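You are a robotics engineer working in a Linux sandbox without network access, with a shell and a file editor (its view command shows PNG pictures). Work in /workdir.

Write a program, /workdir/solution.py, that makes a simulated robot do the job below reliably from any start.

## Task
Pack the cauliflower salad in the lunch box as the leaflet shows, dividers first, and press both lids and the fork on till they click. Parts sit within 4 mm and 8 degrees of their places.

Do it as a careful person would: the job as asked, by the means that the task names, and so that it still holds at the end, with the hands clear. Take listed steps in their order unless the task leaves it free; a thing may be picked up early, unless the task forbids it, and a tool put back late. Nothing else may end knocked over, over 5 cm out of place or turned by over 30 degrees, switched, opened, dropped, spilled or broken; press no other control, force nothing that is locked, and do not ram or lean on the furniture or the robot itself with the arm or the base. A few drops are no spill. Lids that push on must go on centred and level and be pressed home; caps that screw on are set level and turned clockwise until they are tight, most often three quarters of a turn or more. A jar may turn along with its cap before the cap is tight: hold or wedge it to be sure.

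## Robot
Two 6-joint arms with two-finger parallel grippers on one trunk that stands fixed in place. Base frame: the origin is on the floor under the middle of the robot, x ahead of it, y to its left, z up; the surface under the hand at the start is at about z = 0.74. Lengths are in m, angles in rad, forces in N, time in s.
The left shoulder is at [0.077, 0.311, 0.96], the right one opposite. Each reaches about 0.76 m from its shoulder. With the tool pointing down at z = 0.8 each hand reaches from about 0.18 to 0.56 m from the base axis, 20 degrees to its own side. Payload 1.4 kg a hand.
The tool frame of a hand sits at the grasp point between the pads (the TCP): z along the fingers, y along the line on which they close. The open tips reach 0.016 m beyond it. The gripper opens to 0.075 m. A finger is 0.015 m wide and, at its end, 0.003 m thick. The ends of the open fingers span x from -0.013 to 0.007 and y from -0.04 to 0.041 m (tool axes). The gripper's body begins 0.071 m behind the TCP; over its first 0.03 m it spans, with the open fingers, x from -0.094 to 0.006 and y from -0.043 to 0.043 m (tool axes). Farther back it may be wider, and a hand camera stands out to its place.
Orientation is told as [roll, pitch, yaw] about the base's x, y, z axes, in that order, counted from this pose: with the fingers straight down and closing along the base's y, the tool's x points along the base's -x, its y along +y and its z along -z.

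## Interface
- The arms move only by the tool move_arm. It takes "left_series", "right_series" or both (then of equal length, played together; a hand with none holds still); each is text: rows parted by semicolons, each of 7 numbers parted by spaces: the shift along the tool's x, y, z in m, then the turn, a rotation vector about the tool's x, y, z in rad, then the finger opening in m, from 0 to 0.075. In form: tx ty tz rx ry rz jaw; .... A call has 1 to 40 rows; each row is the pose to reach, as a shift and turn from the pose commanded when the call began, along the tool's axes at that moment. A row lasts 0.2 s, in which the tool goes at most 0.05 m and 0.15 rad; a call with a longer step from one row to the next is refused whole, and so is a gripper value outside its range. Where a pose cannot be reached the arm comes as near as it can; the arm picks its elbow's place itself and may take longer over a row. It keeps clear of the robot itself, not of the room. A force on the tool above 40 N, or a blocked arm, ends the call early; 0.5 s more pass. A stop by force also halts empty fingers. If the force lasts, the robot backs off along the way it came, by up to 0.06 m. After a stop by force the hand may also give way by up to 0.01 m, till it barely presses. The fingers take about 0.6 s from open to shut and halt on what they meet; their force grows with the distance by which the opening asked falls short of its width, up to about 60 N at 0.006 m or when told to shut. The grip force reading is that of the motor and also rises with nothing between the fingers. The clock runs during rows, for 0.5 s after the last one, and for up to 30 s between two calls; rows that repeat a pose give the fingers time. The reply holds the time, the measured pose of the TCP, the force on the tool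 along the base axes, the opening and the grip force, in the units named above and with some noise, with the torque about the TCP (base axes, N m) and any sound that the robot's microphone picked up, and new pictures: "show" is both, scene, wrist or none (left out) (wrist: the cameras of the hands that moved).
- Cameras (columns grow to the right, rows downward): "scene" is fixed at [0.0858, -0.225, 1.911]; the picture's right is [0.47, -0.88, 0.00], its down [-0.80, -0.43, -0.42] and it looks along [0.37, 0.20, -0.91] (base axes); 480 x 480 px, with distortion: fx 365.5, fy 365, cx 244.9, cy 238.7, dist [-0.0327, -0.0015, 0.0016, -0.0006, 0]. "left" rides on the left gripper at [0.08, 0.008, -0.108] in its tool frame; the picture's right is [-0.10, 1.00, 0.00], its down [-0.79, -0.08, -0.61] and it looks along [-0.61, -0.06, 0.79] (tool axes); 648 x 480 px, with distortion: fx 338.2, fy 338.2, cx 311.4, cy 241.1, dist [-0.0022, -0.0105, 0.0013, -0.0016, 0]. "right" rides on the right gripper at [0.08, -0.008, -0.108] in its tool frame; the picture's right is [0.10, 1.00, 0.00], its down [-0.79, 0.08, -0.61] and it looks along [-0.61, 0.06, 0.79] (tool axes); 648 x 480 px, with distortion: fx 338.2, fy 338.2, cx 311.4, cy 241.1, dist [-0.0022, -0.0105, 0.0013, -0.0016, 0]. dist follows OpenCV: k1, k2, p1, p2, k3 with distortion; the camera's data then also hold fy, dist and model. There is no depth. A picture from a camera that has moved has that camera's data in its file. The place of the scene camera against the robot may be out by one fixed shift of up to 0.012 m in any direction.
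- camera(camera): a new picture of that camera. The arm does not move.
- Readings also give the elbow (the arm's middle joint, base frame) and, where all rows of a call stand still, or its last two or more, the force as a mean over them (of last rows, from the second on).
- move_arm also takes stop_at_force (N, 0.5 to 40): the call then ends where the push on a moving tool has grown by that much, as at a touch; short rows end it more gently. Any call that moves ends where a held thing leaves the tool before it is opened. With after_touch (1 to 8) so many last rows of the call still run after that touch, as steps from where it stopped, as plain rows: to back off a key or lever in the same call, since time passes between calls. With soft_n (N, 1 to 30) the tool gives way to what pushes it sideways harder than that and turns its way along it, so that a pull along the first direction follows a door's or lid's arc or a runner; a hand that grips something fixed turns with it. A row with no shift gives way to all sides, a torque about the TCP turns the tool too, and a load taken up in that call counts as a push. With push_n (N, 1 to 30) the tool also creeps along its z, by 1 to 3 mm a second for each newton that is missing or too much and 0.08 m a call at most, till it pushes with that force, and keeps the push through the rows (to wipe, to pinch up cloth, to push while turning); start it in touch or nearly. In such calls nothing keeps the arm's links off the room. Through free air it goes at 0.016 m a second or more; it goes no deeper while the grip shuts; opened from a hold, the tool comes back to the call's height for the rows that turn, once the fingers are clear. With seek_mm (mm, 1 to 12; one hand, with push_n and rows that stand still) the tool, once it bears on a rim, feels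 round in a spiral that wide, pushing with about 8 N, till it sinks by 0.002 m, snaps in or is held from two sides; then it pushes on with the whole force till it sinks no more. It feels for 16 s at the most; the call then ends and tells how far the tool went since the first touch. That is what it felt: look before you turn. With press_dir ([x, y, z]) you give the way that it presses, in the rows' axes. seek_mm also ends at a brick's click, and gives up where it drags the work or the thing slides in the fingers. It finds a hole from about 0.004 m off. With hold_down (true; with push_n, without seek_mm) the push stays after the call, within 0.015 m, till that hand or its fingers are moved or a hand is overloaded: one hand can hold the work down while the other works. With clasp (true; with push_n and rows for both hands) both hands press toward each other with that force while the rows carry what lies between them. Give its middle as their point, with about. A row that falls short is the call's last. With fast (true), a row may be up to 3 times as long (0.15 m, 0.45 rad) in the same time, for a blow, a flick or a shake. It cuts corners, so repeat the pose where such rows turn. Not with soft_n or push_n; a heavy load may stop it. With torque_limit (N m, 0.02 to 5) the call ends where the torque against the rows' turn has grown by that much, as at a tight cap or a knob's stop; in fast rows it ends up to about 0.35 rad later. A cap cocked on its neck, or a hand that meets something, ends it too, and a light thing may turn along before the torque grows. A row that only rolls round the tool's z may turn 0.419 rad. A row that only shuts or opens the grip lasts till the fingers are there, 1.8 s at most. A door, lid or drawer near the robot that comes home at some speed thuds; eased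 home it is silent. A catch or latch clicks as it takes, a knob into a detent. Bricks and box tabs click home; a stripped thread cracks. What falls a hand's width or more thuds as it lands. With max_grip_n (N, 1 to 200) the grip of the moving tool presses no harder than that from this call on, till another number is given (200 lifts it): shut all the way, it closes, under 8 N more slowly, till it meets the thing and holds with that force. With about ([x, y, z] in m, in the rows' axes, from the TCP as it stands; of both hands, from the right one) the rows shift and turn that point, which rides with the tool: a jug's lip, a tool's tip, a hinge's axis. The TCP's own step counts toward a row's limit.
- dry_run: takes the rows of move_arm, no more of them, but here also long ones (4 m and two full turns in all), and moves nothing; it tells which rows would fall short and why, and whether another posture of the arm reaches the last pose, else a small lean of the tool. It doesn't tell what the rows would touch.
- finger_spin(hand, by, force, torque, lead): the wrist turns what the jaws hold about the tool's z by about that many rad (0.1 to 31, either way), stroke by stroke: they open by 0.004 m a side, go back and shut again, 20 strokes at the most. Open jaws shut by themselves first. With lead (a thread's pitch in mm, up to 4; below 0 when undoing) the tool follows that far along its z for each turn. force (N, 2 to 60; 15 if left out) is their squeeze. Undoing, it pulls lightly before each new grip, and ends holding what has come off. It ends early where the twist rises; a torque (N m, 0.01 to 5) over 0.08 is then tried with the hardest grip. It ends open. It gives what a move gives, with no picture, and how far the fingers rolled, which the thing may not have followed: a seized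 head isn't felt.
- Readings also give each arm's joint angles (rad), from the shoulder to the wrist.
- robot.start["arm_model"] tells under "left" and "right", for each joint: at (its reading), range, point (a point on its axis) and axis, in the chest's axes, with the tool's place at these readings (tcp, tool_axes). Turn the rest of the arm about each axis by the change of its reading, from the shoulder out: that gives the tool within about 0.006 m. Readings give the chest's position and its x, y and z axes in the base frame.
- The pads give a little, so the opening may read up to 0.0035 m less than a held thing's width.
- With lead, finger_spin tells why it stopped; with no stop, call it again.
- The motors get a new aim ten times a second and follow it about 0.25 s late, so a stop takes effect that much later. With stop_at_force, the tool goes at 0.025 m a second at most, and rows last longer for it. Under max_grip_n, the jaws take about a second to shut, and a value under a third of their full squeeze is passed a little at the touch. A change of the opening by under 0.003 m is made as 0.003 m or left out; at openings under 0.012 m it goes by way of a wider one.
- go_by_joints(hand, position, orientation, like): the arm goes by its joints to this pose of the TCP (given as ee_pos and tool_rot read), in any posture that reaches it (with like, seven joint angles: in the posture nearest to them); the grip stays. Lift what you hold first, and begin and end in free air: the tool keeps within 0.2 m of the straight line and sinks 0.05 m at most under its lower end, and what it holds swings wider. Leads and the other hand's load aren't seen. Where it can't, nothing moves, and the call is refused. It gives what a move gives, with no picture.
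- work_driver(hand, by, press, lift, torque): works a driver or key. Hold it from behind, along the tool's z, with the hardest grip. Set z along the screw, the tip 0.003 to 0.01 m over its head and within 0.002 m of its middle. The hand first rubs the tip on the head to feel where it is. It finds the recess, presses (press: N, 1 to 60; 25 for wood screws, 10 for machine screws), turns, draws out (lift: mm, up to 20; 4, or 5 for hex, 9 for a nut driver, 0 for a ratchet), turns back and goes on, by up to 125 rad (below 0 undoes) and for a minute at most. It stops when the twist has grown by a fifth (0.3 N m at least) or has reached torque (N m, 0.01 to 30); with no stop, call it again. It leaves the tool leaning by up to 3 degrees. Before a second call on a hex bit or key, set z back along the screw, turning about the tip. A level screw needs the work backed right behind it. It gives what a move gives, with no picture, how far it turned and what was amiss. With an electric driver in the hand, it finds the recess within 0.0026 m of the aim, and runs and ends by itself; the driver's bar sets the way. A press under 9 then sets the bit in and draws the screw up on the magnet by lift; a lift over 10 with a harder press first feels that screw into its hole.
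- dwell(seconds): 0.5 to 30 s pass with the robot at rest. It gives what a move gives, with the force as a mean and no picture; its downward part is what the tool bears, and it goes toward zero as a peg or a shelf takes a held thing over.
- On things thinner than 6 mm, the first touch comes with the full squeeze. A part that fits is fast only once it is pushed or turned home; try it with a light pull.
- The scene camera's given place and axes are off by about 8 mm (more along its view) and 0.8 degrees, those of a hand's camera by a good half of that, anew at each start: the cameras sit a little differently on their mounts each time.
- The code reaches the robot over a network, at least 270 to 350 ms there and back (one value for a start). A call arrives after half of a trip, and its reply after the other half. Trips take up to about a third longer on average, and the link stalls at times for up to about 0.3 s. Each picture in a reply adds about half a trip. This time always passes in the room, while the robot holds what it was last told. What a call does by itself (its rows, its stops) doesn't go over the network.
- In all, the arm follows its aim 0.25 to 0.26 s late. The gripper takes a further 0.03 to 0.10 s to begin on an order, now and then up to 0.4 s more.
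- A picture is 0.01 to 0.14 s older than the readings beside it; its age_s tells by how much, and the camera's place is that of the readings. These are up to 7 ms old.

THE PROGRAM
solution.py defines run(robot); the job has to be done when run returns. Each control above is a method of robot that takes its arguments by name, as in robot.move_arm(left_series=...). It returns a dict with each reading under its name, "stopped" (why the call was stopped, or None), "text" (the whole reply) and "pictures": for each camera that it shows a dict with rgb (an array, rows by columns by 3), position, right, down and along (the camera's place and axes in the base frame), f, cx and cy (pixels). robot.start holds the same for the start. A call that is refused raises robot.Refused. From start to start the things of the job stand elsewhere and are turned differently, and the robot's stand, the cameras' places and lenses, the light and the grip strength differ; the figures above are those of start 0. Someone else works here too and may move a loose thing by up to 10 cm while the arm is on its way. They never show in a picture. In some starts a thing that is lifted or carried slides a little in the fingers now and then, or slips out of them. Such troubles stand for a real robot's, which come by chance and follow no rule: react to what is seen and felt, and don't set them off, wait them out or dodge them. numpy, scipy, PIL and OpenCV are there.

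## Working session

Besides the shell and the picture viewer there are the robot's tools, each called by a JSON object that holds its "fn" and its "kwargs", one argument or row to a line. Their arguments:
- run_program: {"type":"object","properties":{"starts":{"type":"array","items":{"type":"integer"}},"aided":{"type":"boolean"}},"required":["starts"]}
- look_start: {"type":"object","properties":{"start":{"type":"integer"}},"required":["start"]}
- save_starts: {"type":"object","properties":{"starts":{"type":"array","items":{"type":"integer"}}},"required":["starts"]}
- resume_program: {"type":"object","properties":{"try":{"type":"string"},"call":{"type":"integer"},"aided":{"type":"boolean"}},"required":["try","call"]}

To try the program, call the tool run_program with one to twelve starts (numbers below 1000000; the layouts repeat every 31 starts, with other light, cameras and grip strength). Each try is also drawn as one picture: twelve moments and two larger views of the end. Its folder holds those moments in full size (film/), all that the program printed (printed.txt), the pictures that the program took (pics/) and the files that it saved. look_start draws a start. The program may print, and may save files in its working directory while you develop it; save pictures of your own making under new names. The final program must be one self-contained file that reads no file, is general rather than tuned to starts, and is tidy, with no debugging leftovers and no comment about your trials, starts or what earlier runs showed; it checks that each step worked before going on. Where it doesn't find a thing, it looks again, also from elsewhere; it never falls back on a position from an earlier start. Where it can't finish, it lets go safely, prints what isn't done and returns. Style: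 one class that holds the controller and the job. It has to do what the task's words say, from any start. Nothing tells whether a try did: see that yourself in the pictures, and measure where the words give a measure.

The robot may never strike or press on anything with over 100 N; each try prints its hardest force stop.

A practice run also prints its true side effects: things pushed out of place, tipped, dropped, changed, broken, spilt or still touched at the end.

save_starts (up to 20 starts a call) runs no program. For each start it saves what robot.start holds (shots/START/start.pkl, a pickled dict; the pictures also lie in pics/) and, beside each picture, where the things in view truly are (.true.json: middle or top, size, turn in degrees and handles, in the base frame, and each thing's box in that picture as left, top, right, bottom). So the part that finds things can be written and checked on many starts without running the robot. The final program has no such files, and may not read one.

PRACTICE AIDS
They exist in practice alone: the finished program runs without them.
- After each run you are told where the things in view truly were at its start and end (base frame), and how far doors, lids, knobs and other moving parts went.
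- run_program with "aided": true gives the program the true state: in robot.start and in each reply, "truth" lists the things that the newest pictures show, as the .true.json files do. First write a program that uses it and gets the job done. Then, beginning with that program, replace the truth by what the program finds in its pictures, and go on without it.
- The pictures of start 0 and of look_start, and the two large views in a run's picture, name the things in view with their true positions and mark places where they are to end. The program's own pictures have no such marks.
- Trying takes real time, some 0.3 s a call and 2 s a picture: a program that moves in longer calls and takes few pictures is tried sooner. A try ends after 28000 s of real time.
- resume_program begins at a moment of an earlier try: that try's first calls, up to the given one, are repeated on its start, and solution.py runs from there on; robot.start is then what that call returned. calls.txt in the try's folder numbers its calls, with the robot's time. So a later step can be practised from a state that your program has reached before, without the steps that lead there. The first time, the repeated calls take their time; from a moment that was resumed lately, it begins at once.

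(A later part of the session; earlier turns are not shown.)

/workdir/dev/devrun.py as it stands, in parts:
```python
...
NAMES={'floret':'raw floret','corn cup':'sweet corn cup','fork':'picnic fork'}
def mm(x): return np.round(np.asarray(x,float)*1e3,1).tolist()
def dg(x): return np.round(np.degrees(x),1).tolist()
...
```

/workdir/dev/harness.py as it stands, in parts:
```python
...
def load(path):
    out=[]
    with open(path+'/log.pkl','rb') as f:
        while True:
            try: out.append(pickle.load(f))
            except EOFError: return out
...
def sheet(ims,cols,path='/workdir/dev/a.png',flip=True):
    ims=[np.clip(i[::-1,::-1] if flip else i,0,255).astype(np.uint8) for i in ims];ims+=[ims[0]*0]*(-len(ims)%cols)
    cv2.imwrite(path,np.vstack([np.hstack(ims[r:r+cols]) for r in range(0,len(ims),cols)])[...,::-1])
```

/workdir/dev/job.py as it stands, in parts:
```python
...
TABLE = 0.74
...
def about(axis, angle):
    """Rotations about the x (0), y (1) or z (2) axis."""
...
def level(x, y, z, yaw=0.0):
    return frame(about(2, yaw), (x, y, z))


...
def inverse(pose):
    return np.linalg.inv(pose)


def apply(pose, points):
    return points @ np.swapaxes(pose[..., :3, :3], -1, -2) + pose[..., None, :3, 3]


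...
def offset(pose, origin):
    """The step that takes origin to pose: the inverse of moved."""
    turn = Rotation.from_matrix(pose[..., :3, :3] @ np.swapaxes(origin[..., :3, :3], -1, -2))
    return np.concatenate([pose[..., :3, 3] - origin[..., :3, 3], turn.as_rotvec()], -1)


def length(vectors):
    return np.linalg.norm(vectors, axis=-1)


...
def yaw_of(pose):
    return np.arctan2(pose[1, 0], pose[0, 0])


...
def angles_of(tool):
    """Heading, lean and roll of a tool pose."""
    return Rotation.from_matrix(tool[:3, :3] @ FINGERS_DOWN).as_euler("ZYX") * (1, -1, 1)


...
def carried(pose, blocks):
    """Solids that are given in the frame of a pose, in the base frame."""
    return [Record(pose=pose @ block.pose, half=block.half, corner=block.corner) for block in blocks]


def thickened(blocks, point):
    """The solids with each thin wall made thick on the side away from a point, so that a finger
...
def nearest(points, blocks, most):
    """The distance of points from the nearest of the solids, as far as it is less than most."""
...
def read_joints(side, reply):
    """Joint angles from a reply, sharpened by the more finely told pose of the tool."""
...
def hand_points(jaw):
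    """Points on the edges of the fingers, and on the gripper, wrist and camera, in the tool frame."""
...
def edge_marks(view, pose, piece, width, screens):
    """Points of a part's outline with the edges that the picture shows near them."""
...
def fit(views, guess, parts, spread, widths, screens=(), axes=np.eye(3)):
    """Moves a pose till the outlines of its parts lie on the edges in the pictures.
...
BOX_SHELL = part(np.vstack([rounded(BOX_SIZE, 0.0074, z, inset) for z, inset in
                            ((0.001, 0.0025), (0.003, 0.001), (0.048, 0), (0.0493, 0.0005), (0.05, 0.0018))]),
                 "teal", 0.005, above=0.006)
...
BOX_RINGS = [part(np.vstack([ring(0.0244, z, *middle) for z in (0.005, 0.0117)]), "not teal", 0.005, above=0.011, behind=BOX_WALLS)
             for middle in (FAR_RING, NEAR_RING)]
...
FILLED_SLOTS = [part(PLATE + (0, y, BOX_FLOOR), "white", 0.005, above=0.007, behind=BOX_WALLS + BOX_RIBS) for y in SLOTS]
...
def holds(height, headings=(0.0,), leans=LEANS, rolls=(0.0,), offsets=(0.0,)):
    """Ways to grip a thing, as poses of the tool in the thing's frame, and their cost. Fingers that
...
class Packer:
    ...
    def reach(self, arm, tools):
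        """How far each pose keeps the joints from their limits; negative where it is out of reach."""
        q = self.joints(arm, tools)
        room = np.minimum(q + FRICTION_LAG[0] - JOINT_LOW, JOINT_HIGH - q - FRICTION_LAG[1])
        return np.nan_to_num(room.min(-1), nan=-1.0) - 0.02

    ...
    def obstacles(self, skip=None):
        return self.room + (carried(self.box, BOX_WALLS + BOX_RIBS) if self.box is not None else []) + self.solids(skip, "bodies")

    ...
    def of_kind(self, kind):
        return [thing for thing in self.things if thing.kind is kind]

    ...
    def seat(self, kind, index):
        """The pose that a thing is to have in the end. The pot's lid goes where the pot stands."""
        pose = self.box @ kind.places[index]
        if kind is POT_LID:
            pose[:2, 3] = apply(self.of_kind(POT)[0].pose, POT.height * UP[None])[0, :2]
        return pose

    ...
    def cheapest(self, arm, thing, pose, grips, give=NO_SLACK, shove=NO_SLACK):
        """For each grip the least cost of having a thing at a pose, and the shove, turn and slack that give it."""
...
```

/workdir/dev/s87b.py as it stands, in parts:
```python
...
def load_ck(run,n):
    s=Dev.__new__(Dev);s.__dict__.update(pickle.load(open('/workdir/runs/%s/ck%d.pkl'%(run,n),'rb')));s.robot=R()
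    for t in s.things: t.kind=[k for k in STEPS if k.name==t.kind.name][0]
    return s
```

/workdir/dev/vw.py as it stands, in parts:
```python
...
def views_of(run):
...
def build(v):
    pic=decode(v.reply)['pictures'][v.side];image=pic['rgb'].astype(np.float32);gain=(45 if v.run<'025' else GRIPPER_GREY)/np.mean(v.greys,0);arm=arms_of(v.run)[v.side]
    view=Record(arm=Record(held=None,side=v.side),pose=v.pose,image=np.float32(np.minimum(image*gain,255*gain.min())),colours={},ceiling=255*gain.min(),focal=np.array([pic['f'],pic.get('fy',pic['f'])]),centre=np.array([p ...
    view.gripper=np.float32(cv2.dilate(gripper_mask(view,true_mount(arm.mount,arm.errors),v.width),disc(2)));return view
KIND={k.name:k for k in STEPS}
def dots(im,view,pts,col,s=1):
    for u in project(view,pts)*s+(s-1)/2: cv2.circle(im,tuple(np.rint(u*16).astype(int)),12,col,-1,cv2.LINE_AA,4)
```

View /workdir/dev/a.png

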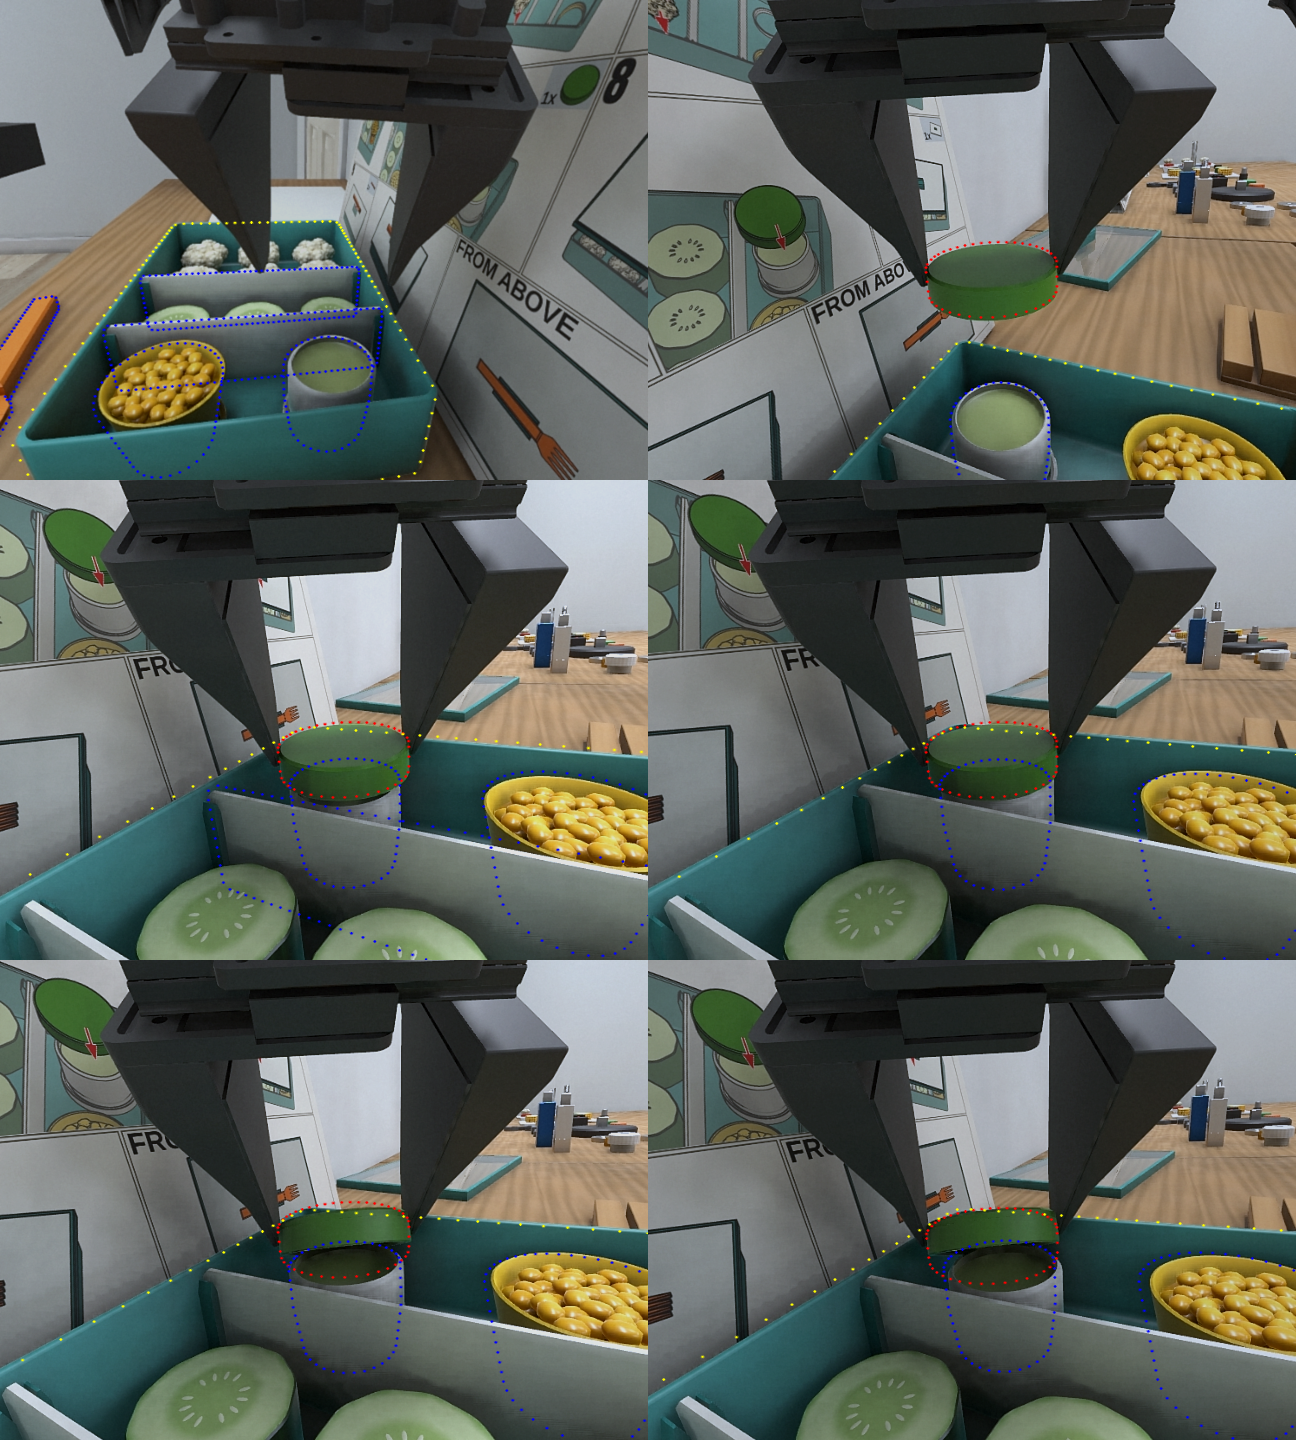

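```bash
cd /workdir/dev && cat vw.py s87b.py harness.py | head -90; cat > s100.py <<'EOF'
from s87b import *
run='035_start64'
L=load('/workdir/runs/'+run)
for v in views_of(run):
    if 690<v.n<750:
        T={t['name']:t for t in L[v.n][2].get('truth',[])}
        E={k:P for k,P,pl,h in v.things}
        if 'dressing pot lid' in T and 'dressing pot' in T:
            print(v.n,'true lid-pot',mm(np.array(T['dressing pot lid']['centre'])-T['dressing pot']['centre']),T['dressing pot lid']['tilt'],'est',mm(E['dressing pot lid'][:3,3]+(0,0,.006)-E['dressing pot'][:3,3]-(0,0,.0183)),'pot',T['dressing pot']['centre'],T['dressing pot']['tilt'],'box',T['lunch box']['centre'])
s=load_ck(run,692)
lid=s.of_kind(POT_LID)[0]
for arm in s.arms:
    g=POT_LID.holds.poses
    c,var=s.cheapest(arm,lid,s.seat(POT_LID,0),g)
    t,_=s.cheapest(arm,lid,lid.pose,g)
    print(arm.side,np.round(np.degrees(LEANS)),c.round(1),t.round(1),[round(np.degrees(angles_of(s.seat(POT_LID,0)@v@x)[0])) for v,x in zip(var,g)],sep='\n')
    for v,x,cc in zip(var,g,c):
        tool=s.seat(POT_LID,0)@v@x
        if np.isfinite(cc):
            P=apply(tool,hand_points(.056));d=nearest(P,thickened(s.obstacles(lid),tool[:3,3]),.05);i=d.argmin()
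            print(dg(angles_of(tool)),round(cc,1),mm(d[i]),mm(hand_points(.056)[i]),mm(apply(inverse(s.box),P[i][None])[0]),s.reach(arm,tool).round(2))
EOF
OMP_NUM_THREADS=1 python s100.py
```

```text
"""Views of a dev run, rebuilt from its log."""
from devrun import *
def views_of(run):
    L=load('/workdir/runs/'+run);out=[];f=open('/workdir/runs/%s/views.pkl'%run,'rb')
    recs=[]
    while True:
        try: recs.append(pickle.load(f))
        except EOFError: break
    cams=[i for i,(a,b,r) in enumerate(L) if a=='camera' and b['camera']!='scene']
    base=recs[0][0]-cams[0]
    for n,side,pose,tool,box,things,grip,greys,width in recs:
        out.append(Record(run=run,n=n,side=side,pose=pose,tool=tool,box=box,things=things,grip=grip,greys=greys,width=width,reply=L[n-base][2]))
    return out
_ARMS={}
def arms_of(run):
    if run not in _ARMS: _ARMS[run]={a.side:a for a in pickle.load(open(sorted(glob.glob('/workdir/runs/%s/ck*.pkl'%run))[0],'rb'))['arms']}
    return _ARMS[run]
def build(v):
    pic=decode(v.reply)['pictures'][v.side];image=pic['rgb'].astype(np.float32);gain=(45 if v.run<'025' else GRIPPER_GREY)/np.mean(v.greys,0);arm=arms_of(v.run)[v.side]
    view=Record(arm=Record(held=None,side=v.side),pose=v.pose,image=np.float32(np.minimum(image*gain,255*gain.min())),colours={},ceiling=255*gain.min(),focal=np.array([pic['f'],pic.get('fy',pic['f'])]),centre=np.array([pic['cx'],pic['cy']]),dist=np.array(pic['dist']))
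    view.gripper=np.float32(cv2.dilate(gripper_mask(view,true_mount(arm.mount,arm.errors),v.width),disc(2)));return view
KIND={k.name:k for k in STEPS}
def dots(im,view,pts,col,s=1):
    for u in project(view,pts)*s+(s-1)/2: cv2.circle(im,tuple(np.rint(u*16).astype(int)),12,col,-1,cv2.LINE_AA,4)
from devrun import *
class R: 
    n=0;truth=None
def load_ck(run,n):
    s=Dev.__new__(Dev);s.__dict__.update(pickle.load(open('/workdir/runs/%s/ck%d.pkl'%(run,n),'rb')));s.robot=R()
    for t in s.things: t.kind=[k for k in STEPS if k.name==t.kind.name][0]
    return s
"""Development only: records every call, and keeps checkpoints for resume_program."""
import pickle,sys,os,time,traceback,cv2,numpy as np
np.set_printoptions(precision=4,suppress=True,linewidth=170)
class Rec:
    def __init__(s,robot):
        s.r=robot;s.Refused=robot.Refused;s.start=robot.start;s.n=0;s.f=open('log.pkl','wb');s.truth=robot.start.get('truth');s.put('start',{},robot.start);s.last=robot.start
    def put(s,name,kw,r):
        r=dict(r);r['pictures']={k:{**p,'rgb':cv2.imencode('.png',p['rgb'],[cv2.IMWRITE_PNG_COMPRESSION,1])[1]} for k,p in (r.get('pictures') or {}).items()}
        pickle.dump((name,kw,r),s.f);s.f.flush()
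    def __getattr__(s,name):
        def call(**kw):
            r=getattr(s.r,name)(**kw);s.n+=1;s.put(name,kw,r);s.last=r
            if r.get('truth'): s.truth=r['truth']
            notes=[l for l in r['text'].split('\n') if l and not l.startswith(('left_','right_','chest','time','stops so','left joints allow','right joints allow'))]
            if notes and name!='camera': print('   !',s.n,name,notes)
            return r
        return call
def load(path):
    out=[]
    with open(path+'/log.pkl','rb') as f:
        while True:
            try: out.append(pickle.load(f))
            except EOFError: return out
def decode(r):
    r=dict(r);r['pictures']={k:{**p,'rgb':cv2.imdecode(p['rgb'],1)} for k,p in r['pictures'].items()};return r
class Replay:
    def __init__(s,path,at=0): s.L=load(path);s.start=decode(s.L[0][2]);s.n=at;s.Refused=KeyError;s.truth=None
    def __getattr__(s,name):
        def call(**kw):
            s.n+=1;assert s.L[s.n][0]==name,(s.n,name,s.L[s.n][0]);r=decode(s.L[s.n][2]);s.truth=r.get('truth') or s.truth;s.last=r;return r
        return call
def sheet(ims,cols,path='/workdir/dev/a.png',flip=True):
    ims=[np.clip(i[::-1,::-1] if flip else i,0,255).astype(np.uint8) for i in ims];ims+=[ims[0]*0]*(-len(ims)%cols)
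    cv2.imwrite(path,np.vstack([np.hstack(ims[r:r+cols]) for r in range(0,len(ims),cols)])[...,::-1])Traceback (most recent call last):
  File "/workdir/dev/s100.py", line 4, in <module>
    for v in views_of(run):
             ^^^^^^^^
NameError: name 'views_of' is not defined
```

```bash
cd /workdir/dev && sed -i '1i from vw import *' s100.py && OMP_NUM_THREADS=1 python s100.py
```

```text
692 true lid-pot [-158.0, 578.0, -16.0] 0 est [-154.5, 579.7, -15.0] pot [0.544, -0.058, 0.762] 0 box [0.504, 0.023, 0.765]
695 true lid-pot [-158.0, 578.0, -16.0] 0 est [-156.7, 579.0, -15.3] pot [0.544, -0.058, 0.762] 0 box [0.504, 0.023, 0.765]
710 true lid-pot [0.0, 0.0, 87.0] 0 est [-0.4, -0.0, 87.8] pot [0.544, -0.058, 0.762] 0 box [0.504, 0.023, 0.765]
717 true lid-pot [0.0, -2.0, 30.0] 1 est [0.1, -0.3, 29.4] pot [0.544, -0.058, 0.762] 0 box [0.504, 0.023, 0.765]
722 true lid-pot [3.0, -3.0, 26.0] 0 est [1.3, -0.8, 29.6] pot [0.544, -0.058, 0.762] 0 box [0.504, 0.023, 0.765]
730 true lid-pot [2.0, -4.0, 28.0] 26 est [0.8, -2.2, 29.8] pot [0.544, -0.058, 0.762] 0 box [0.504, 0.023, 0.765]
735 true lid-pot [6.0, -3.0, 31.0] 26 est [2.4, 0.1, 27.9] pot [0.543, -0.057, 0.762] 0 box [0.504, 0.023, 0.765]
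747 true lid-pot [6.0, -9.0, 20.0] 23 est [0.3, 0.1, 16.0] pot [0.544, -0.057, 0.762] 0 box [0.505, 0.023, 0.765]
749 true lid-pot [6.0, -9.0, 20.0] 23 est [5.8, -2.5, 16.3] pot [0.544, -0.057, 0.762] 0 box [0.505, 0.023, 0.765]
left
[-22. -15.  -7.   0.   7.  15.  22.  30.  37.  45.  52.]
[inf inf inf inf inf inf inf inf 1.8 3.1 inf]
[0.2 0.1 0.1 0.  0.2 0.4 0.7 1.1 1.5 1.7 inf]
[-1, -1, -1, -1, -1, -1, -1, -1, -61, -76, 0]
[-60.6, 37.4, -0.0] 1.8 4.7 [7.0, 34.6, -5.0] [62.5, -51.3, 50.7] 0.36
[-75.6, 44.8, -0.0] 3.1 5.6 [7.0, -28.0, 16.0] [12.1, -86.1, 33.8] 0.44
right
[-22. -15.  -7.   0.   7.  15.  22.  30.  37.  45.  52.]
[inf inf inf inf inf inf 1.3 0.5 1.7 3.3 6.6]
[inf inf inf inf inf inf inf inf inf inf inf]
[-1, -1, -1, -1, -1, -1, 59, 59, 74, 74, 74]
[59.4, 22.3, -0.1] 1.3 5.0 [-14.6, -32.8, 5.5] [73.8, -88.1, 52.8] 0.33
[59.4, 29.7, -0.1] 0.5 5.1 [7.0, -34.6, -5.0] [62.9, -110.6, 52.6] 0.59
[74.4, 37.1, -0.1] 1.7 4.9 [-11.4, -32.2, 9.0] [73.1, -81.5, 50.7] 0.62
[74.4, 44.6, -0.1] 3.3 4.7 [7.0, -36.3, -12.0] [69.1, -112.1, 53.7] 0.77
[74.5, 52.0, -0.1] 6.6 1.1 [7.0, -36.3, -12.0] [68.4, -114.9, 51.1] 0.72
```

```bash
cd /workdir/dev && cat > s101.py <<'EOF'
from vw import *
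from s87b import *
run='035_start64'
s=load_ck(run,692);s.quiet=False
V=[v for v in views_of(run) if 680<v.n<750]
for v in V:
    T={t['name']:t for t in v.reply['truth']}
    print(v.n,v.side,'box before',mm(v.box[:3,3]),dg(yaw_of(v.box)),dg(v.box[2,:2]),'true',T['lunch box']['centre'],T['lunch box'].get('turn'),T['lunch box'].keys() if v.n==692 else '')
ims=[]
for v,nx in zip(V,V[1:]):
    if v.n not in (710,717,722,730): continue
    view=build(v);guess=level(*v.box[:2,3],TABLE,yaw_of(v.box))
    screens=[b for k,P,pl,h in v.things for b in carried(P,KIND[k].screens)]
    parts=[BOX_SHELL]+BOX_RINGS+FILLED_SLOTS
    f=fit([view],guess,parts,[0.003,0.003,0.001,0.003,0.003,0.01],(14,8,4,3),screens)
    C=np.linalg.inv(f.information);print(v.n,'sh',f.share,f.visible,mm(offset(f.pose,guess)[:3]),dg(offset(f.pose,guess)[3:]),'sd',mm(np.sqrt(np.diag(C))[:3]),dg(np.sqrt(np.diag(C))[3:]))
    im=cv2.resize(np.clip(view.image,0,255).astype(np.uint8),None,fx=1,fy=1)
    for p in parts:
        m=edge_marks(view,f.pose,p,3,screens)
        if len(m.own): dots(im,view,apply(f.pose,m.own),(255,0,0))
    ims.append(im)
sheet(ims,2)
EOF
OMP_NUM_THREADS=1 python s101.py
```

```text
682 right box before [504.3, 23.6, 740.3] -0.5 [-0.2, -0.1] true [0.504, 0.023, 0.765] None 
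688 right box before [504.3, 23.3, 740.0] -0.7 [-0.3, -0.1] true [0.504, 0.023, 0.765] None 
692 right box before [504.5, 23.6, 739.7] -0.7 [-0.3, -0.1] true [0.504, 0.023, 0.765] None dict_keys(['name', 'centre', 'size', 'yaw', 'tilt', 'foot_top_z'])
695 left box before [505.3, 24.5, 740.1] -0.6 [0.0, -0.1] true [0.504, 0.023, 0.765] None 
710 left box before [505.3, 24.5, 740.1] -0.6 [0.0, -0.1] true [0.504, 0.023, 0.765] None 
717 left box before [504.3, 23.4, 740.5] -0.3 [-0.3, -0.0] true [0.504, 0.023, 0.765] None 
722 left box before [506.9, 22.6, 737.8] -0.6 [-0.4, -0.0] true [0.504, 0.023, 0.765] None 
730 left box before [507.3, 22.2, 738.7] -0.7 [-0.4, -0.1] true [0.504, 0.023, 0.765] None 
735 left box before [507.9, 22.6, 739.0] -0.6 [-0.3, -0.1] true [0.504, 0.023, 0.765] None 
747 right box before [507.1, 22.9, 737.9] -0.8 [-0.5, -0.1] true [0.505, 0.023, 0.765] None 
749 right box before [505.6, 24.0, 740.4] -0.3 [-0.0, 0.1] true [0.505, 0.023, 0.765] None 
710 sh 0.9846048066110322 66 [-1.1, -1.0, 0.5] [-0.0, 0.3, 0.3] sd [0.3, 0.3, 0.4] [0.1, 0.1, 0.2]
717 sh 0.8745094299316406 70 [2.6, -0.8, -2.2] [-0.0, 0.4, -0.4] sd [0.2, 0.2, 0.1] [0.1, 0.1, 0.1]
722 sh 0.8699010900548987 74 [0.4, -0.4, -1.3] [-0.1, 0.4, -0.0] sd [0.2, 0.1, 0.1] [0.1, 0.1, 0.1]
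730 sh 0.8852298360475352 71 [0.6, 0.4, -1.0] [-0.1, 0.3, 0.1] sd [0.2, 0.1, 0.1] [0.1, 0.1, 0.1]
```

View /workdir/dev/a.png

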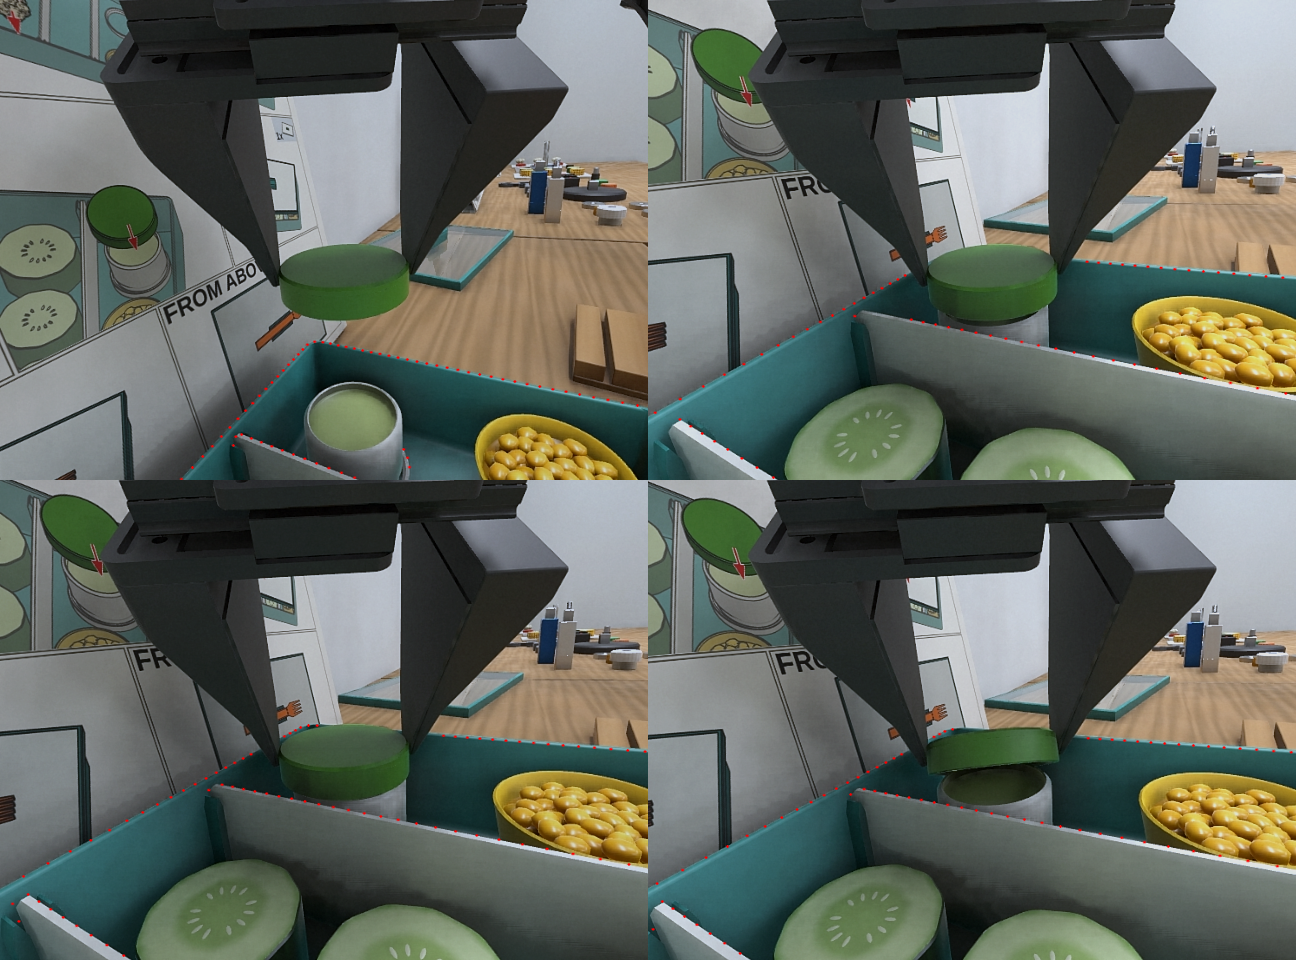

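```bash
cd /workdir/dev && ls ../runs | tail -22 && cat > s102.py <<'EOF'
"""collects views with a held thing over the box"""
from vw import *
import sys
out=[]
for run in sorted(r for r in os.listdir('/workdir/runs') if r[:3] in('032','033','034','035')):
    try: V=views_of(run)
    except Exception as e: print(run,e);continue
    prev=None
    for v in V:
        held=[(k,P) for k,P,pl,h in v.things if h]
        T=v.reply.get('truth') or []
        B=[t for t in T if t['name']=='lunch box']
        if not held or not B: continue
        k,P=held[0]
        m=apply(P,UP[None]*KIND[k].height/2)[0]
        if (np.abs(apply(inverse(v.box),m[None])[0][:2])>(.09,.13)).any(): continue
        C=[t for t in T if t['name']==NAMES.get(k,k) and length(m-t['centre'])<.01]
        if not C: continue
        view=build(v)
        pic=v.reply['pictures'][v.side]
        out.append(Record(run=run,n=v.n,side=v.side,kind=k,mid=m,true=np.array(C[0]['centre']),tilt=C[0]['tilt'],tbox=B[0],box=v.box,things=v.things,tool=v.tool,pose=v.pose,greys=v.greys,width=v.width,reply={'pictures':{v.side:pic}},q=read_joints(v.side,v.reply)))
    print(run,len(out),flush=True)
pickle.dump(out,open('/tmp/held.pkl','wb'))
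EOF
OMP_NUM_THREADS=1 python s102.py; ls -la /tmp/held.pkl
```

```text
025_start34
025_start35
025_start36
026_start34
027_start37
028_start37
029_start37
030_start38
031_start38
032_start38
033_start39
033_start40
033_start41
033_start42
034_start33
034_start40
034_start41
034_start42
035_start42
035_start64
035_start67
035_start69Traceback (most recent call last):
  File "/workdir/dev/s102.py", line 21, in <module>
    out.append(Record(run=run,n=v.n,side=v.side,kind=k,mid=m,true=np.array(C[0]['centre']),tilt=C[0]['tilt'],tbox=B[0],box=v.box,things=v.things,tool=v.tool,pose=v.pose,greys=v.greys,width=v.width,reply={'pictures':{v.side:pic}},q=read_joints(v.side,v.reply)))
                                                                                                                                                                                                                                       ~~~~~~~~~~~^^^^^^^^^^^^^^^^
  File "/workdir/dev/job.py", line 235, in read_joints
    a, sign = reply[side + "_joint angles"], 1 if side == "right" else -1
              ~~~~~^^^^^^^^^^^^^^^^^^^^^^^^
KeyError: 'left_joint angles'
ls: cannot access '/tmp/held.pkl': No such file or directory
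```

```bash
cd /workdir/dev && sed -i 's/,q=read_joints(v.side,v.reply))/)/' s102.py && OMP_NUM_THREADS=1 python s102.py; ls -la /tmp/held.pkl
```

```text
032_start38 6
033_start39 44
033_start40 76
033_start41 135
033_start42 174
034_start33 222
034_start40 261
034_start41 301
034_start42 326
035_start42 374
035_start64 421
035_start67 460
035_start69 507
-rw-r--r-- 1 agent agent 228922667 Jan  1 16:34 /tmp/held.pkl
```

```bash
cd /workdir/dev && cat > s103.py <<'EOF'
from vw import *
R=pickle.load(open('/tmp/held.pkl','rb'))
R=[r for r in R if r.kind not in('fork','lunch box lid') and r.mid[2]>.76]
def key(r): return (r.run,tuple(np.round(np.array(r.tbox['centre'][:2])/.01)))
Y={}
for r in R: Y.setdefault(key(r),[]).append(yaw_of(r.box))
def slots(w): return [Record(**{**vars(p),'weight':w}) for p in FILLED_SLOTS]
def run_fit(view,r,tilt,w,pivot=False,xy=.003,z=.001):
    guess=level(*r.box[:2,3],TABLE,yaw_of(r.box))
    screens=[b for k,P,pl,h in r.things for b in carried(P,KIND[k].screens)]
    S=slots(w);parts=[BOX_SHELL]+BOX_RINGS+[S[pl] for k,P,pl,h in r.things if k=='divider' and pl is not None and not h and w>0]
    f=fit([view],guess,parts,[xy,xy,z,tilt,tilt,.01],(14,8,4,3),screens)
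    return f.pose if f.share>.4 and f.visible>=24 else r.box
VAR={'now':(.003,1),'t.01':(.01,1),'t.02':(.02,1),'w.3':(.003,.3),'w0':(.003,0),'t.01w.3':(.01,.3)}
res=[]
for r in R:
    view=build(r);true=about(2,-np.median(Y[key(r)]))@(r.true-r.tbox['centre']+(0,0,.025))
    e={k:apply(inverse(run_fit(view,r,*a)),r.mid[None])[0]-true for k,a in VAR.items()}
    e['before']=apply(inverse(r.box),r.mid[None])[0]-true
    res.append((r.run,r.n,r.kind,angles_of(r.tool),r.mid[2],e))
pickle.dump(res,open('/tmp/res103.pkl','wb'))
EOF
cat > s104.py <<'EOF'
from devrun import *
res=pickle.load(open(sys.argv[1] if len(sys.argv)>1 else '/tmp/res103.pkl','rb'))
for name,sel in (('lean<25',lambda x:x[3][1]<.44),('25-40',lambda x:.44<=x[3][1]<.7),('>40',lambda x:x[3][1]>=.7)):
  for low in (0,1):
    X=[x for x in res if sel(x) and (x[4]<.815)==low and x[2]!='divider'];print(name,'low' if low else 'high',len(X))
    for k in X[0][5]:
        E=np.array([x[5][k] for x in X]);H=np.array([about(2,-x[3][0])@e for x,e in zip(X,E)])
        print('   %-9s'%k,'mean',mm(H.mean(0)),'rms',mm(np.sqrt((H**2).mean(0))),'xy max',mm(np.sort(length(E[:,:2]))[-3:]))
for x in res:
    if x[2]=='dressing pot lid': print(x[0],x[1],np.round(np.degrees(x[3][:2])),{k:mm(about(2,-x[3][0])@e)[::2] for k,e in x[5].items()})
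EOF
OMP_NUM_THREADS=1 python s103.py && python s104.py | cut -c1-220
```

```text
lean<25 high 120
   now       mean [-0.3, 0.3, -0.4] rms [1.3, 0.8, 1.2] xy max [3.2, 3.4, 3.9]
   t.01      mean [-0.3, 0.2, -0.4] rms [1.3, 0.9, 1.3] xy max [3.5, 3.6, 4.0]
   t.02      mean [-0.3, 0.2, -0.4] rms [1.3, 0.9, 1.3] xy max [3.6, 3.7, 4.0]
   w.3       mean [0.0, 0.2, -0.3] rms [1.3, 0.8, 1.2] xy max [3.5, 3.8, 3.8]
   w0        mean [0.3, 0.3, -0.3] rms [1.3, 0.8, 1.2] xy max [3.6, 4.1, 4.3]
   t.01w.3   mean [-0.0, 0.1, -0.3] rms [1.3, 0.8, 1.3] xy max [3.8, 3.9, 4.2]
   before    mean [-0.3, 0.1, -0.6] rms [1.4, 1.1, 1.4] xy max [3.2, 3.8, 3.9]
lean<25 low 198
   now       mean [-0.5, 0.2, -0.2] rms [1.2, 0.9, 1.2] xy max [4.2, 4.8, 8.5]
   t.01      mean [-0.5, 0.2, -0.2] rms [1.3, 1.0, 1.2] xy max [4.7, 4.8, 8.5]
   t.02      mean [-0.5, 0.2, -0.1] rms [1.3, 1.0, 1.2] xy max [4.7, 4.9, 8.5]
   w.3       mean [-0.3, 0.2, -0.3] rms [1.3, 0.9, 1.2] xy max [5.3, 6.5, 8.5]
   w0        mean [-0.2, 0.2, -0.3] rms [1.6, 0.7, 1.1] xy max [6.6, 7.1, 7.7]
   t.01w.3   mean [-0.4, 0.2, -0.2] rms [1.3, 0.9, 1.2] xy max [4.1, 4.7, 8.5]
   before    mean [-0.6, 0.4, -0.4] rms [1.4, 1.4, 1.4] xy max [8.5, 9.4, 10.4]
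25-40 high 31
   now       mean [-0.6, 0.2, -0.2] rms [1.4, 0.8, 1.4] xy max [2.2, 2.6, 5.0]
   t.01      mean [-0.6, 0.1, -0.2] rms [1.4, 0.9, 1.4] xy max [2.4, 2.5, 5.0]
   t.02      mean [-0.6, 0.1, -0.2] rms [1.4, 0.9, 1.5] xy max [2.4, 2.6, 5.0]
   w.3       mean [-0.4, 0.3, -0.2] rms [1.3, 0.8, 1.4] xy max [2.2, 2.6, 4.6]
   w0        mean [0.0, 0.3, -0.2] rms [1.3, 0.8, 1.4] xy max [2.2, 3.5, 3.6]
   t.01w.3   mean [-0.4, 0.1, -0.2] rms [1.3, 0.9, 1.4] xy max [2.2, 2.5, 4.8]
   before    mean [0.0, 0.0, -0.3] rms [1.8, 1.1, 1.7] xy max [4.8, 5.4, 5.5]
25-40 low 57
   now       mean [0.9, 0.0, -0.0] rms [10.8, 0.8, 0.9] xy max [3.9, 3.9, 81.1]
   t.01      mean [1.0, -0.0, -0.1] rms [10.8, 0.8, 0.9] xy max [3.8, 3.9, 81.1]
   t.02      mean [1.0, -0.0, -0.1] rms [10.8, 0.9, 0.9] xy max [3.8, 3.9, 81.1]
   w.3       mean [1.3, 0.2, -0.0] rms [10.8, 0.6, 0.8] xy max [2.5, 2.5, 81.1]
   w0        mean [2.2, -0.1, -0.1] rms [10.5, 1.7, 0.9] xy max [3.1, 3.6, 79.7]
   t.01w.3   mean [1.3, 0.1, -0.0] rms [10.8, 0.8, 0.9] xy max [2.9, 3.5, 81.1]
   before    mean [0.7, 0.0, -0.3] rms [10.8, 0.8, 1.2] xy max [3.4, 3.9, 81.1]
>40 high 1
   now       mean [-4.0, 0.6, -3.4] rms [4.0, 0.6, 3.4] xy max [4.0]
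   t.01      mean [-2.3, 1.2, -4.3] rms [2.3, 1.2, 4.3] xy max [2.6]
   t.02      mean [-2.1, 1.4, -4.4] rms [2.1, 1.4, 4.4] xy max [2.5]
   w.3       mean [-4.3, 0.1, -3.0] rms [4.3, 0.1, 3.0] xy max [4.3]
   w0        mean [-2.4, -0.8, -3.1] rms [2.4, 0.8, 3.1] xy max [2.5]
   t.01w.3   mean [-3.5, 0.8, -3.5] rms [3.5, 0.8, 3.5] xy max [3.6]
   before    mean [-2.7, -1.1, -3.2] rms [2.7, 1.1, 3.2] xy max [2.9]
>40 low 2
   now       mean [-0.9, 1.7, -0.9] rms [1.1, 1.7, 0.9] xy max [1.9, 2.1]
   t.01      mean [-1.3, 1.3, -0.8] rms [1.5, 1.4, 0.8] xy max [1.9, 2.1]
   t.02      mean [-1.5, 1.2, -0.8] rms [1.6, 1.3, 0.8] xy max [1.8, 2.2]
   w.3       mean [-0.4, 2.1, -1.0] rms [0.8, 2.2, 1.0] xy max [1.9, 2.6]
   w0        mean [-0.9, 1.6, -0.8] rms [1.5, 1.9, 0.8] xy max [2.1, 2.7]
   t.01w.3   mean [-1.0, 1.5, -0.9] rms [1.3, 1.7, 0.9] xy max [2.0, 2.3]
   before    mean [-2.2, 0.7, -1.6] rms [2.4, 1.3, 1.8] xy max [2.2, 3.2]
033_start39 565 [-78.  -7.] {'now': [0.5, 0.1], 't.01': [0.8, 0.1], 't.02': [0.8, 0.1], 'w.3': [0.1, 0.2], 'w0': [0.0, 0.2], 't.01w.3': [0.6, 0.0], 'before': [-0.1, -0.3]}
033_start39 569 [-78.  -8.] {'now': [-0.4, -0.0], 't.01': [-0.5, 0.2], 't.02': [-0.5, 0.2], 'w.3': [-0.4, -0.0], 'w0': [-0.5, 0.0], 't.01w.3': [-0.4, 0.1], 'before': [-0.6, -0.4]}
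033_start41 1061 [110.   0.] {'now': [2.5, -1.2], 't.01': [2.4, -1.2], 't.02': [2.3, -1.5], 'w.3': [3.0, -1.3], 'w0': [3.1, -1.2], 't.01w.3': [2.9, -1.3], 'before': [1.4, -2.6]}
033_start41 1066 [110.   1.] {'now': [0.0, -0.2], 't.01': [0.2, -0.5], 't.02': [0.3, -0.6], 'w.3': [0.2, -0.1], 'w0': [0.8, -0.8], 't.01w.3': [0.3, -0.5], 'before': [0.8, -0.8]}
033_start41 1069 [111.   1.] {'now': [0.0, -0.1], 't.01': [-0.3, 0.1], 't.02': [-0.3, 0.2], 'w.3': [0.1, -0.1], 'w0': [-0.0, 0.3], 't.01w.3': [-0.0, -0.1], 'before': [-0.0, 0.3]}
033_start42 535 [71.  1.] {'now': [1.0, -2.1], 't.01': [1.0, -2.1], 't.02': [1.0, -2.1], 'w.3': [1.2, -2.1], 'w0': [1.2, -2.1], 't.01w.3': [1.2, -2.1], 'before': [1.7, -1.3]}
033_start42 540 [71.  0.] {'now': [-0.5, 0.0], 't.01': [-0.5, 0.0], 't.02': [-0.5, 0.0], 'w.3': [-0.5, -0.0], 'w0': [-0.5, -0.1], 't.01w.3': [-0.5, -0.0], 'before': [-1.1, -0.4]}
033_start42 545 [71. -1.] {'now': [-0.2, -0.5], 't.01': [-0.2, -0.5], 't.02': [-0.2, -0.5], 'w.3': [-0.2, -0.6], 'w0': [-0.2, -0.6], 't.01w.3': [-0.2, -0.5], 'before': [-0.1, -0.6]}
033_start42 596 [86.  8.] {'now': [1.7, 2.3], 't.01': [1.7, 2.4], 't.02': [1.7, 2.4], 'w.3': [1.8, 2.3], 'w0': [1.8, 2.3], 't.01w.3': [1.8, 2.4], 'before': [2.2, 1.6]}
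033_start42 602 [86.  7.] {'now': [-1.2, 2.1], 't.01': [-1.6, 2.3], 't.02': [-1.7, 2.3], 'w.3': [-1.7, 1.9], 'w0': [-1.8, 1.8], 't.01w.3': [-2.2, 2.0], 'before': [-2.0, 1.7]}
034_start33 708 [74. 30.] {'now': [-0.9, -0.4], 't.01': [-0.9, -0.4], 't.02': [-0.9, -0.4], 'w.3': [-0.9, -0.4], 'w0': [-1.0, -0.4], 't.01w.3': [-0.9, -0.4], 'before': [-1.1, -0.4]}
034_start33 716 [75. 30.] {'now': [0.3, -0.6], 't.01': [0.4, -0.5], 't.02': [0.4, -0.5], 'w.3': [0.6, -0.6], 'w0': [1.0, -0.7], 't.01w.3': [0.7, -0.6], 'before': [-0.7, -0.7]}
034_start33 721 [74. 30.] {'now': [0.5, -0.6], 't.01': [0.4, -0.5], 't.02': [0.4, -0.5], 'w.3': [1.0, -0.7], 'w0': [1.1, -0.7], 't.01w.3': [0.6, -0.5], 'before': [-0.0, -1.4]}
034_start33 726 [75. 30.] {'now': [-0.2, -0.1], 't.01': [-0.1, -0.0], 't.02': [-0.1, -0.0], 'w.3': [-0.0, -0.0], 'w0': [-0.1, -0.0], 't.01w.3': [-0.1, 0.0], 'before': [0.4, 0.7]}
034_start40 627 [-62.  30.] {'now': [0.3, 1.6], 't.01': [-0.0, 1.8], 't.02': [-0.1, 1.9], 'w.3': [0.4, 1.4], 'w0': [0.4, 1.4], 't.01w.3': [0.2, 1.6], 'before': [0.8, 1.3]}
034_start40 632 [-62.  29.] {'now': [-0.9, 1.4], 't.01': [-1.0, 1.4], 't.02': [-1.0, 1.5], 'w.3': [0.2, 0.8], 'w0': [-0.1, 0.9], 't.01w.3': [0.2, 0.8], 'before': [0.5, 0.2]}
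034_start41 591 [116.  -0.] {'now': [1.7, -2.1], 't.01': [1.7, -2.0], 't.02': [1.6, -2.3], 'w.3': [2.0, -1.7], 'w0': [2.0, -1.7], 't.01w.3': [1.9, -1.9], 'before': [0.5, -3.0]}
034_start41 599 [116.   0.] {'now': [0.3, -0.6], 't.01': [0.2, -0.3], 't.02': [0.6, -0.4], 'w.3': [0.1, -1.2], 'w0': [1.1, -0.4], 't.01w.3': [0.4, -1.0], 'before': [1.1, -0.4]}
034_start41 603 [117.   1.] {'now': [-0.4, 0.0], 't.01': [-0.3, 0.0], 't.02': [-0.3, 0.0], 'w.3': [-0.4, -0.0], 'w0': [-0.4, -0.1], 't.01w.3': [-0.3, 0.0], 'before': [-0.2, 0.1]}
035_start42 706 [72. -1.] {'now': [1.5, -2.3], 't.01': [1.4, -2.1], 't.02': [1.4, -2.0], 'w.3': [1.7, -2.3], 'w0': [1.7, -2.3], 't.01w.3': [1.6, -2.2], 'before': [1.7, -1.6]}
035_start42 712 [73.  0.] {'now': [0.1, -0.8], 't.01': [0.0, -0.8], 't.02': [0.0, -0.8], 'w.3': [0.2, -0.8], 'w0': [0.2, -0.9], 't.01w.3': [0.1, -0.8], 'before': [-0.2, -1.2]}
035_start64 710 [-61.  37.] {'now': [-0.7, 0.7], 't.01': [-1.3, 1.2], 't.02': [-1.5, 1.4], 'w.3': [-1.3, 1.0], 'w0': [-2.1, 1.4], 't.01w.3': [-1.4, 1.2], 'before': [0.2, 0.8]}
035_start64 717 [-60.  37.] {'now': [-3.4, 2.1], 't.01': [-3.3, 2.1], 't.02': [-3.4, 2.2], 'w.3': [-1.7, 1.3], 'w0': [0.3, 0.6], 't.01w.3': [-3.0, 1.8], 'before': [-1.4, -0.6]}
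035_start64 722 [-60.  37.] {'now': [-3.3, 2.7], 't.01': [-3.4, 2.8], 't.02': [-3.4, 2.8], 'w.3': [-2.3, 2.2], 'w0': [-1.2, 1.8], 't.01w.3': [-2.6, 2.4], 'before': [-2.8, 3.6]}
035_start64 730 [-60.  38.] {'now': [-2.1, 1.3], 't.01': [-2.2, 1.3], 't.02': [-2.2, 1.3], 'w.3': [-1.2, 0.8], 'w0': [-1.0, 0.8], 't.01w.3': [-1.5, 1.0], 'before': [-2.2, 1.8]}
035_start64 735 [-61.  37.] {'now': [-2.3, -1.8], 't.01': [-2.4, -1.7], 't.02': [-2.4, -1.7], 'w.3': [-0.8, -2.7], 'w0': [-0.5, -2.9], 't.01w.3': [-2.2, -2.0], 'before': [-2.9, -3.1]}
035_start67 571 [121.  -1.] {'now': [-0.2, 0.1], 't.01': [-0.2, 0.1], 't.02': [-0.1, 0.1], 'w.3': [-0.1, 0.2], 'w0': [-0.1, 0.2], 't.01w.3': [-0.2, -0.0], 'before': [-0.6, -1.5]}
035_start67 579 [121.  -1.] {'now': [-0.3, 0.2], 't.01': [-0.9, 0.8], 't.02': [-1.0, 1.0], 'w.3': [0.1, -0.3], 'w0': [0.6, 0.5], 't.01w.3': [0.2, 0.1], 'before': [0.6, 0.5]}
035_start69 717 [61. 37.] {'now': [0.1, 0.3], 't.01': [0.2, 0.3], 't.02': [0.2, 0.3], 'w.3': [0.2, 0.4], 'w0': [0.3, 0.4], 't.01w.3': [0.4, 0.3], 'before': [-4.7, 1.1]}
035_start69 723 [60. 36.] {'now': [0.6, 1.2], 't.01': [0.6, 1.2], 't.02': [0.6, 1.2], 'w.3': [1.0, 1.2], 'w0': [1.1, 1.2], 't.01w.3': [1.0, 1.2], 'before': [0.2, 1.1]}
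```

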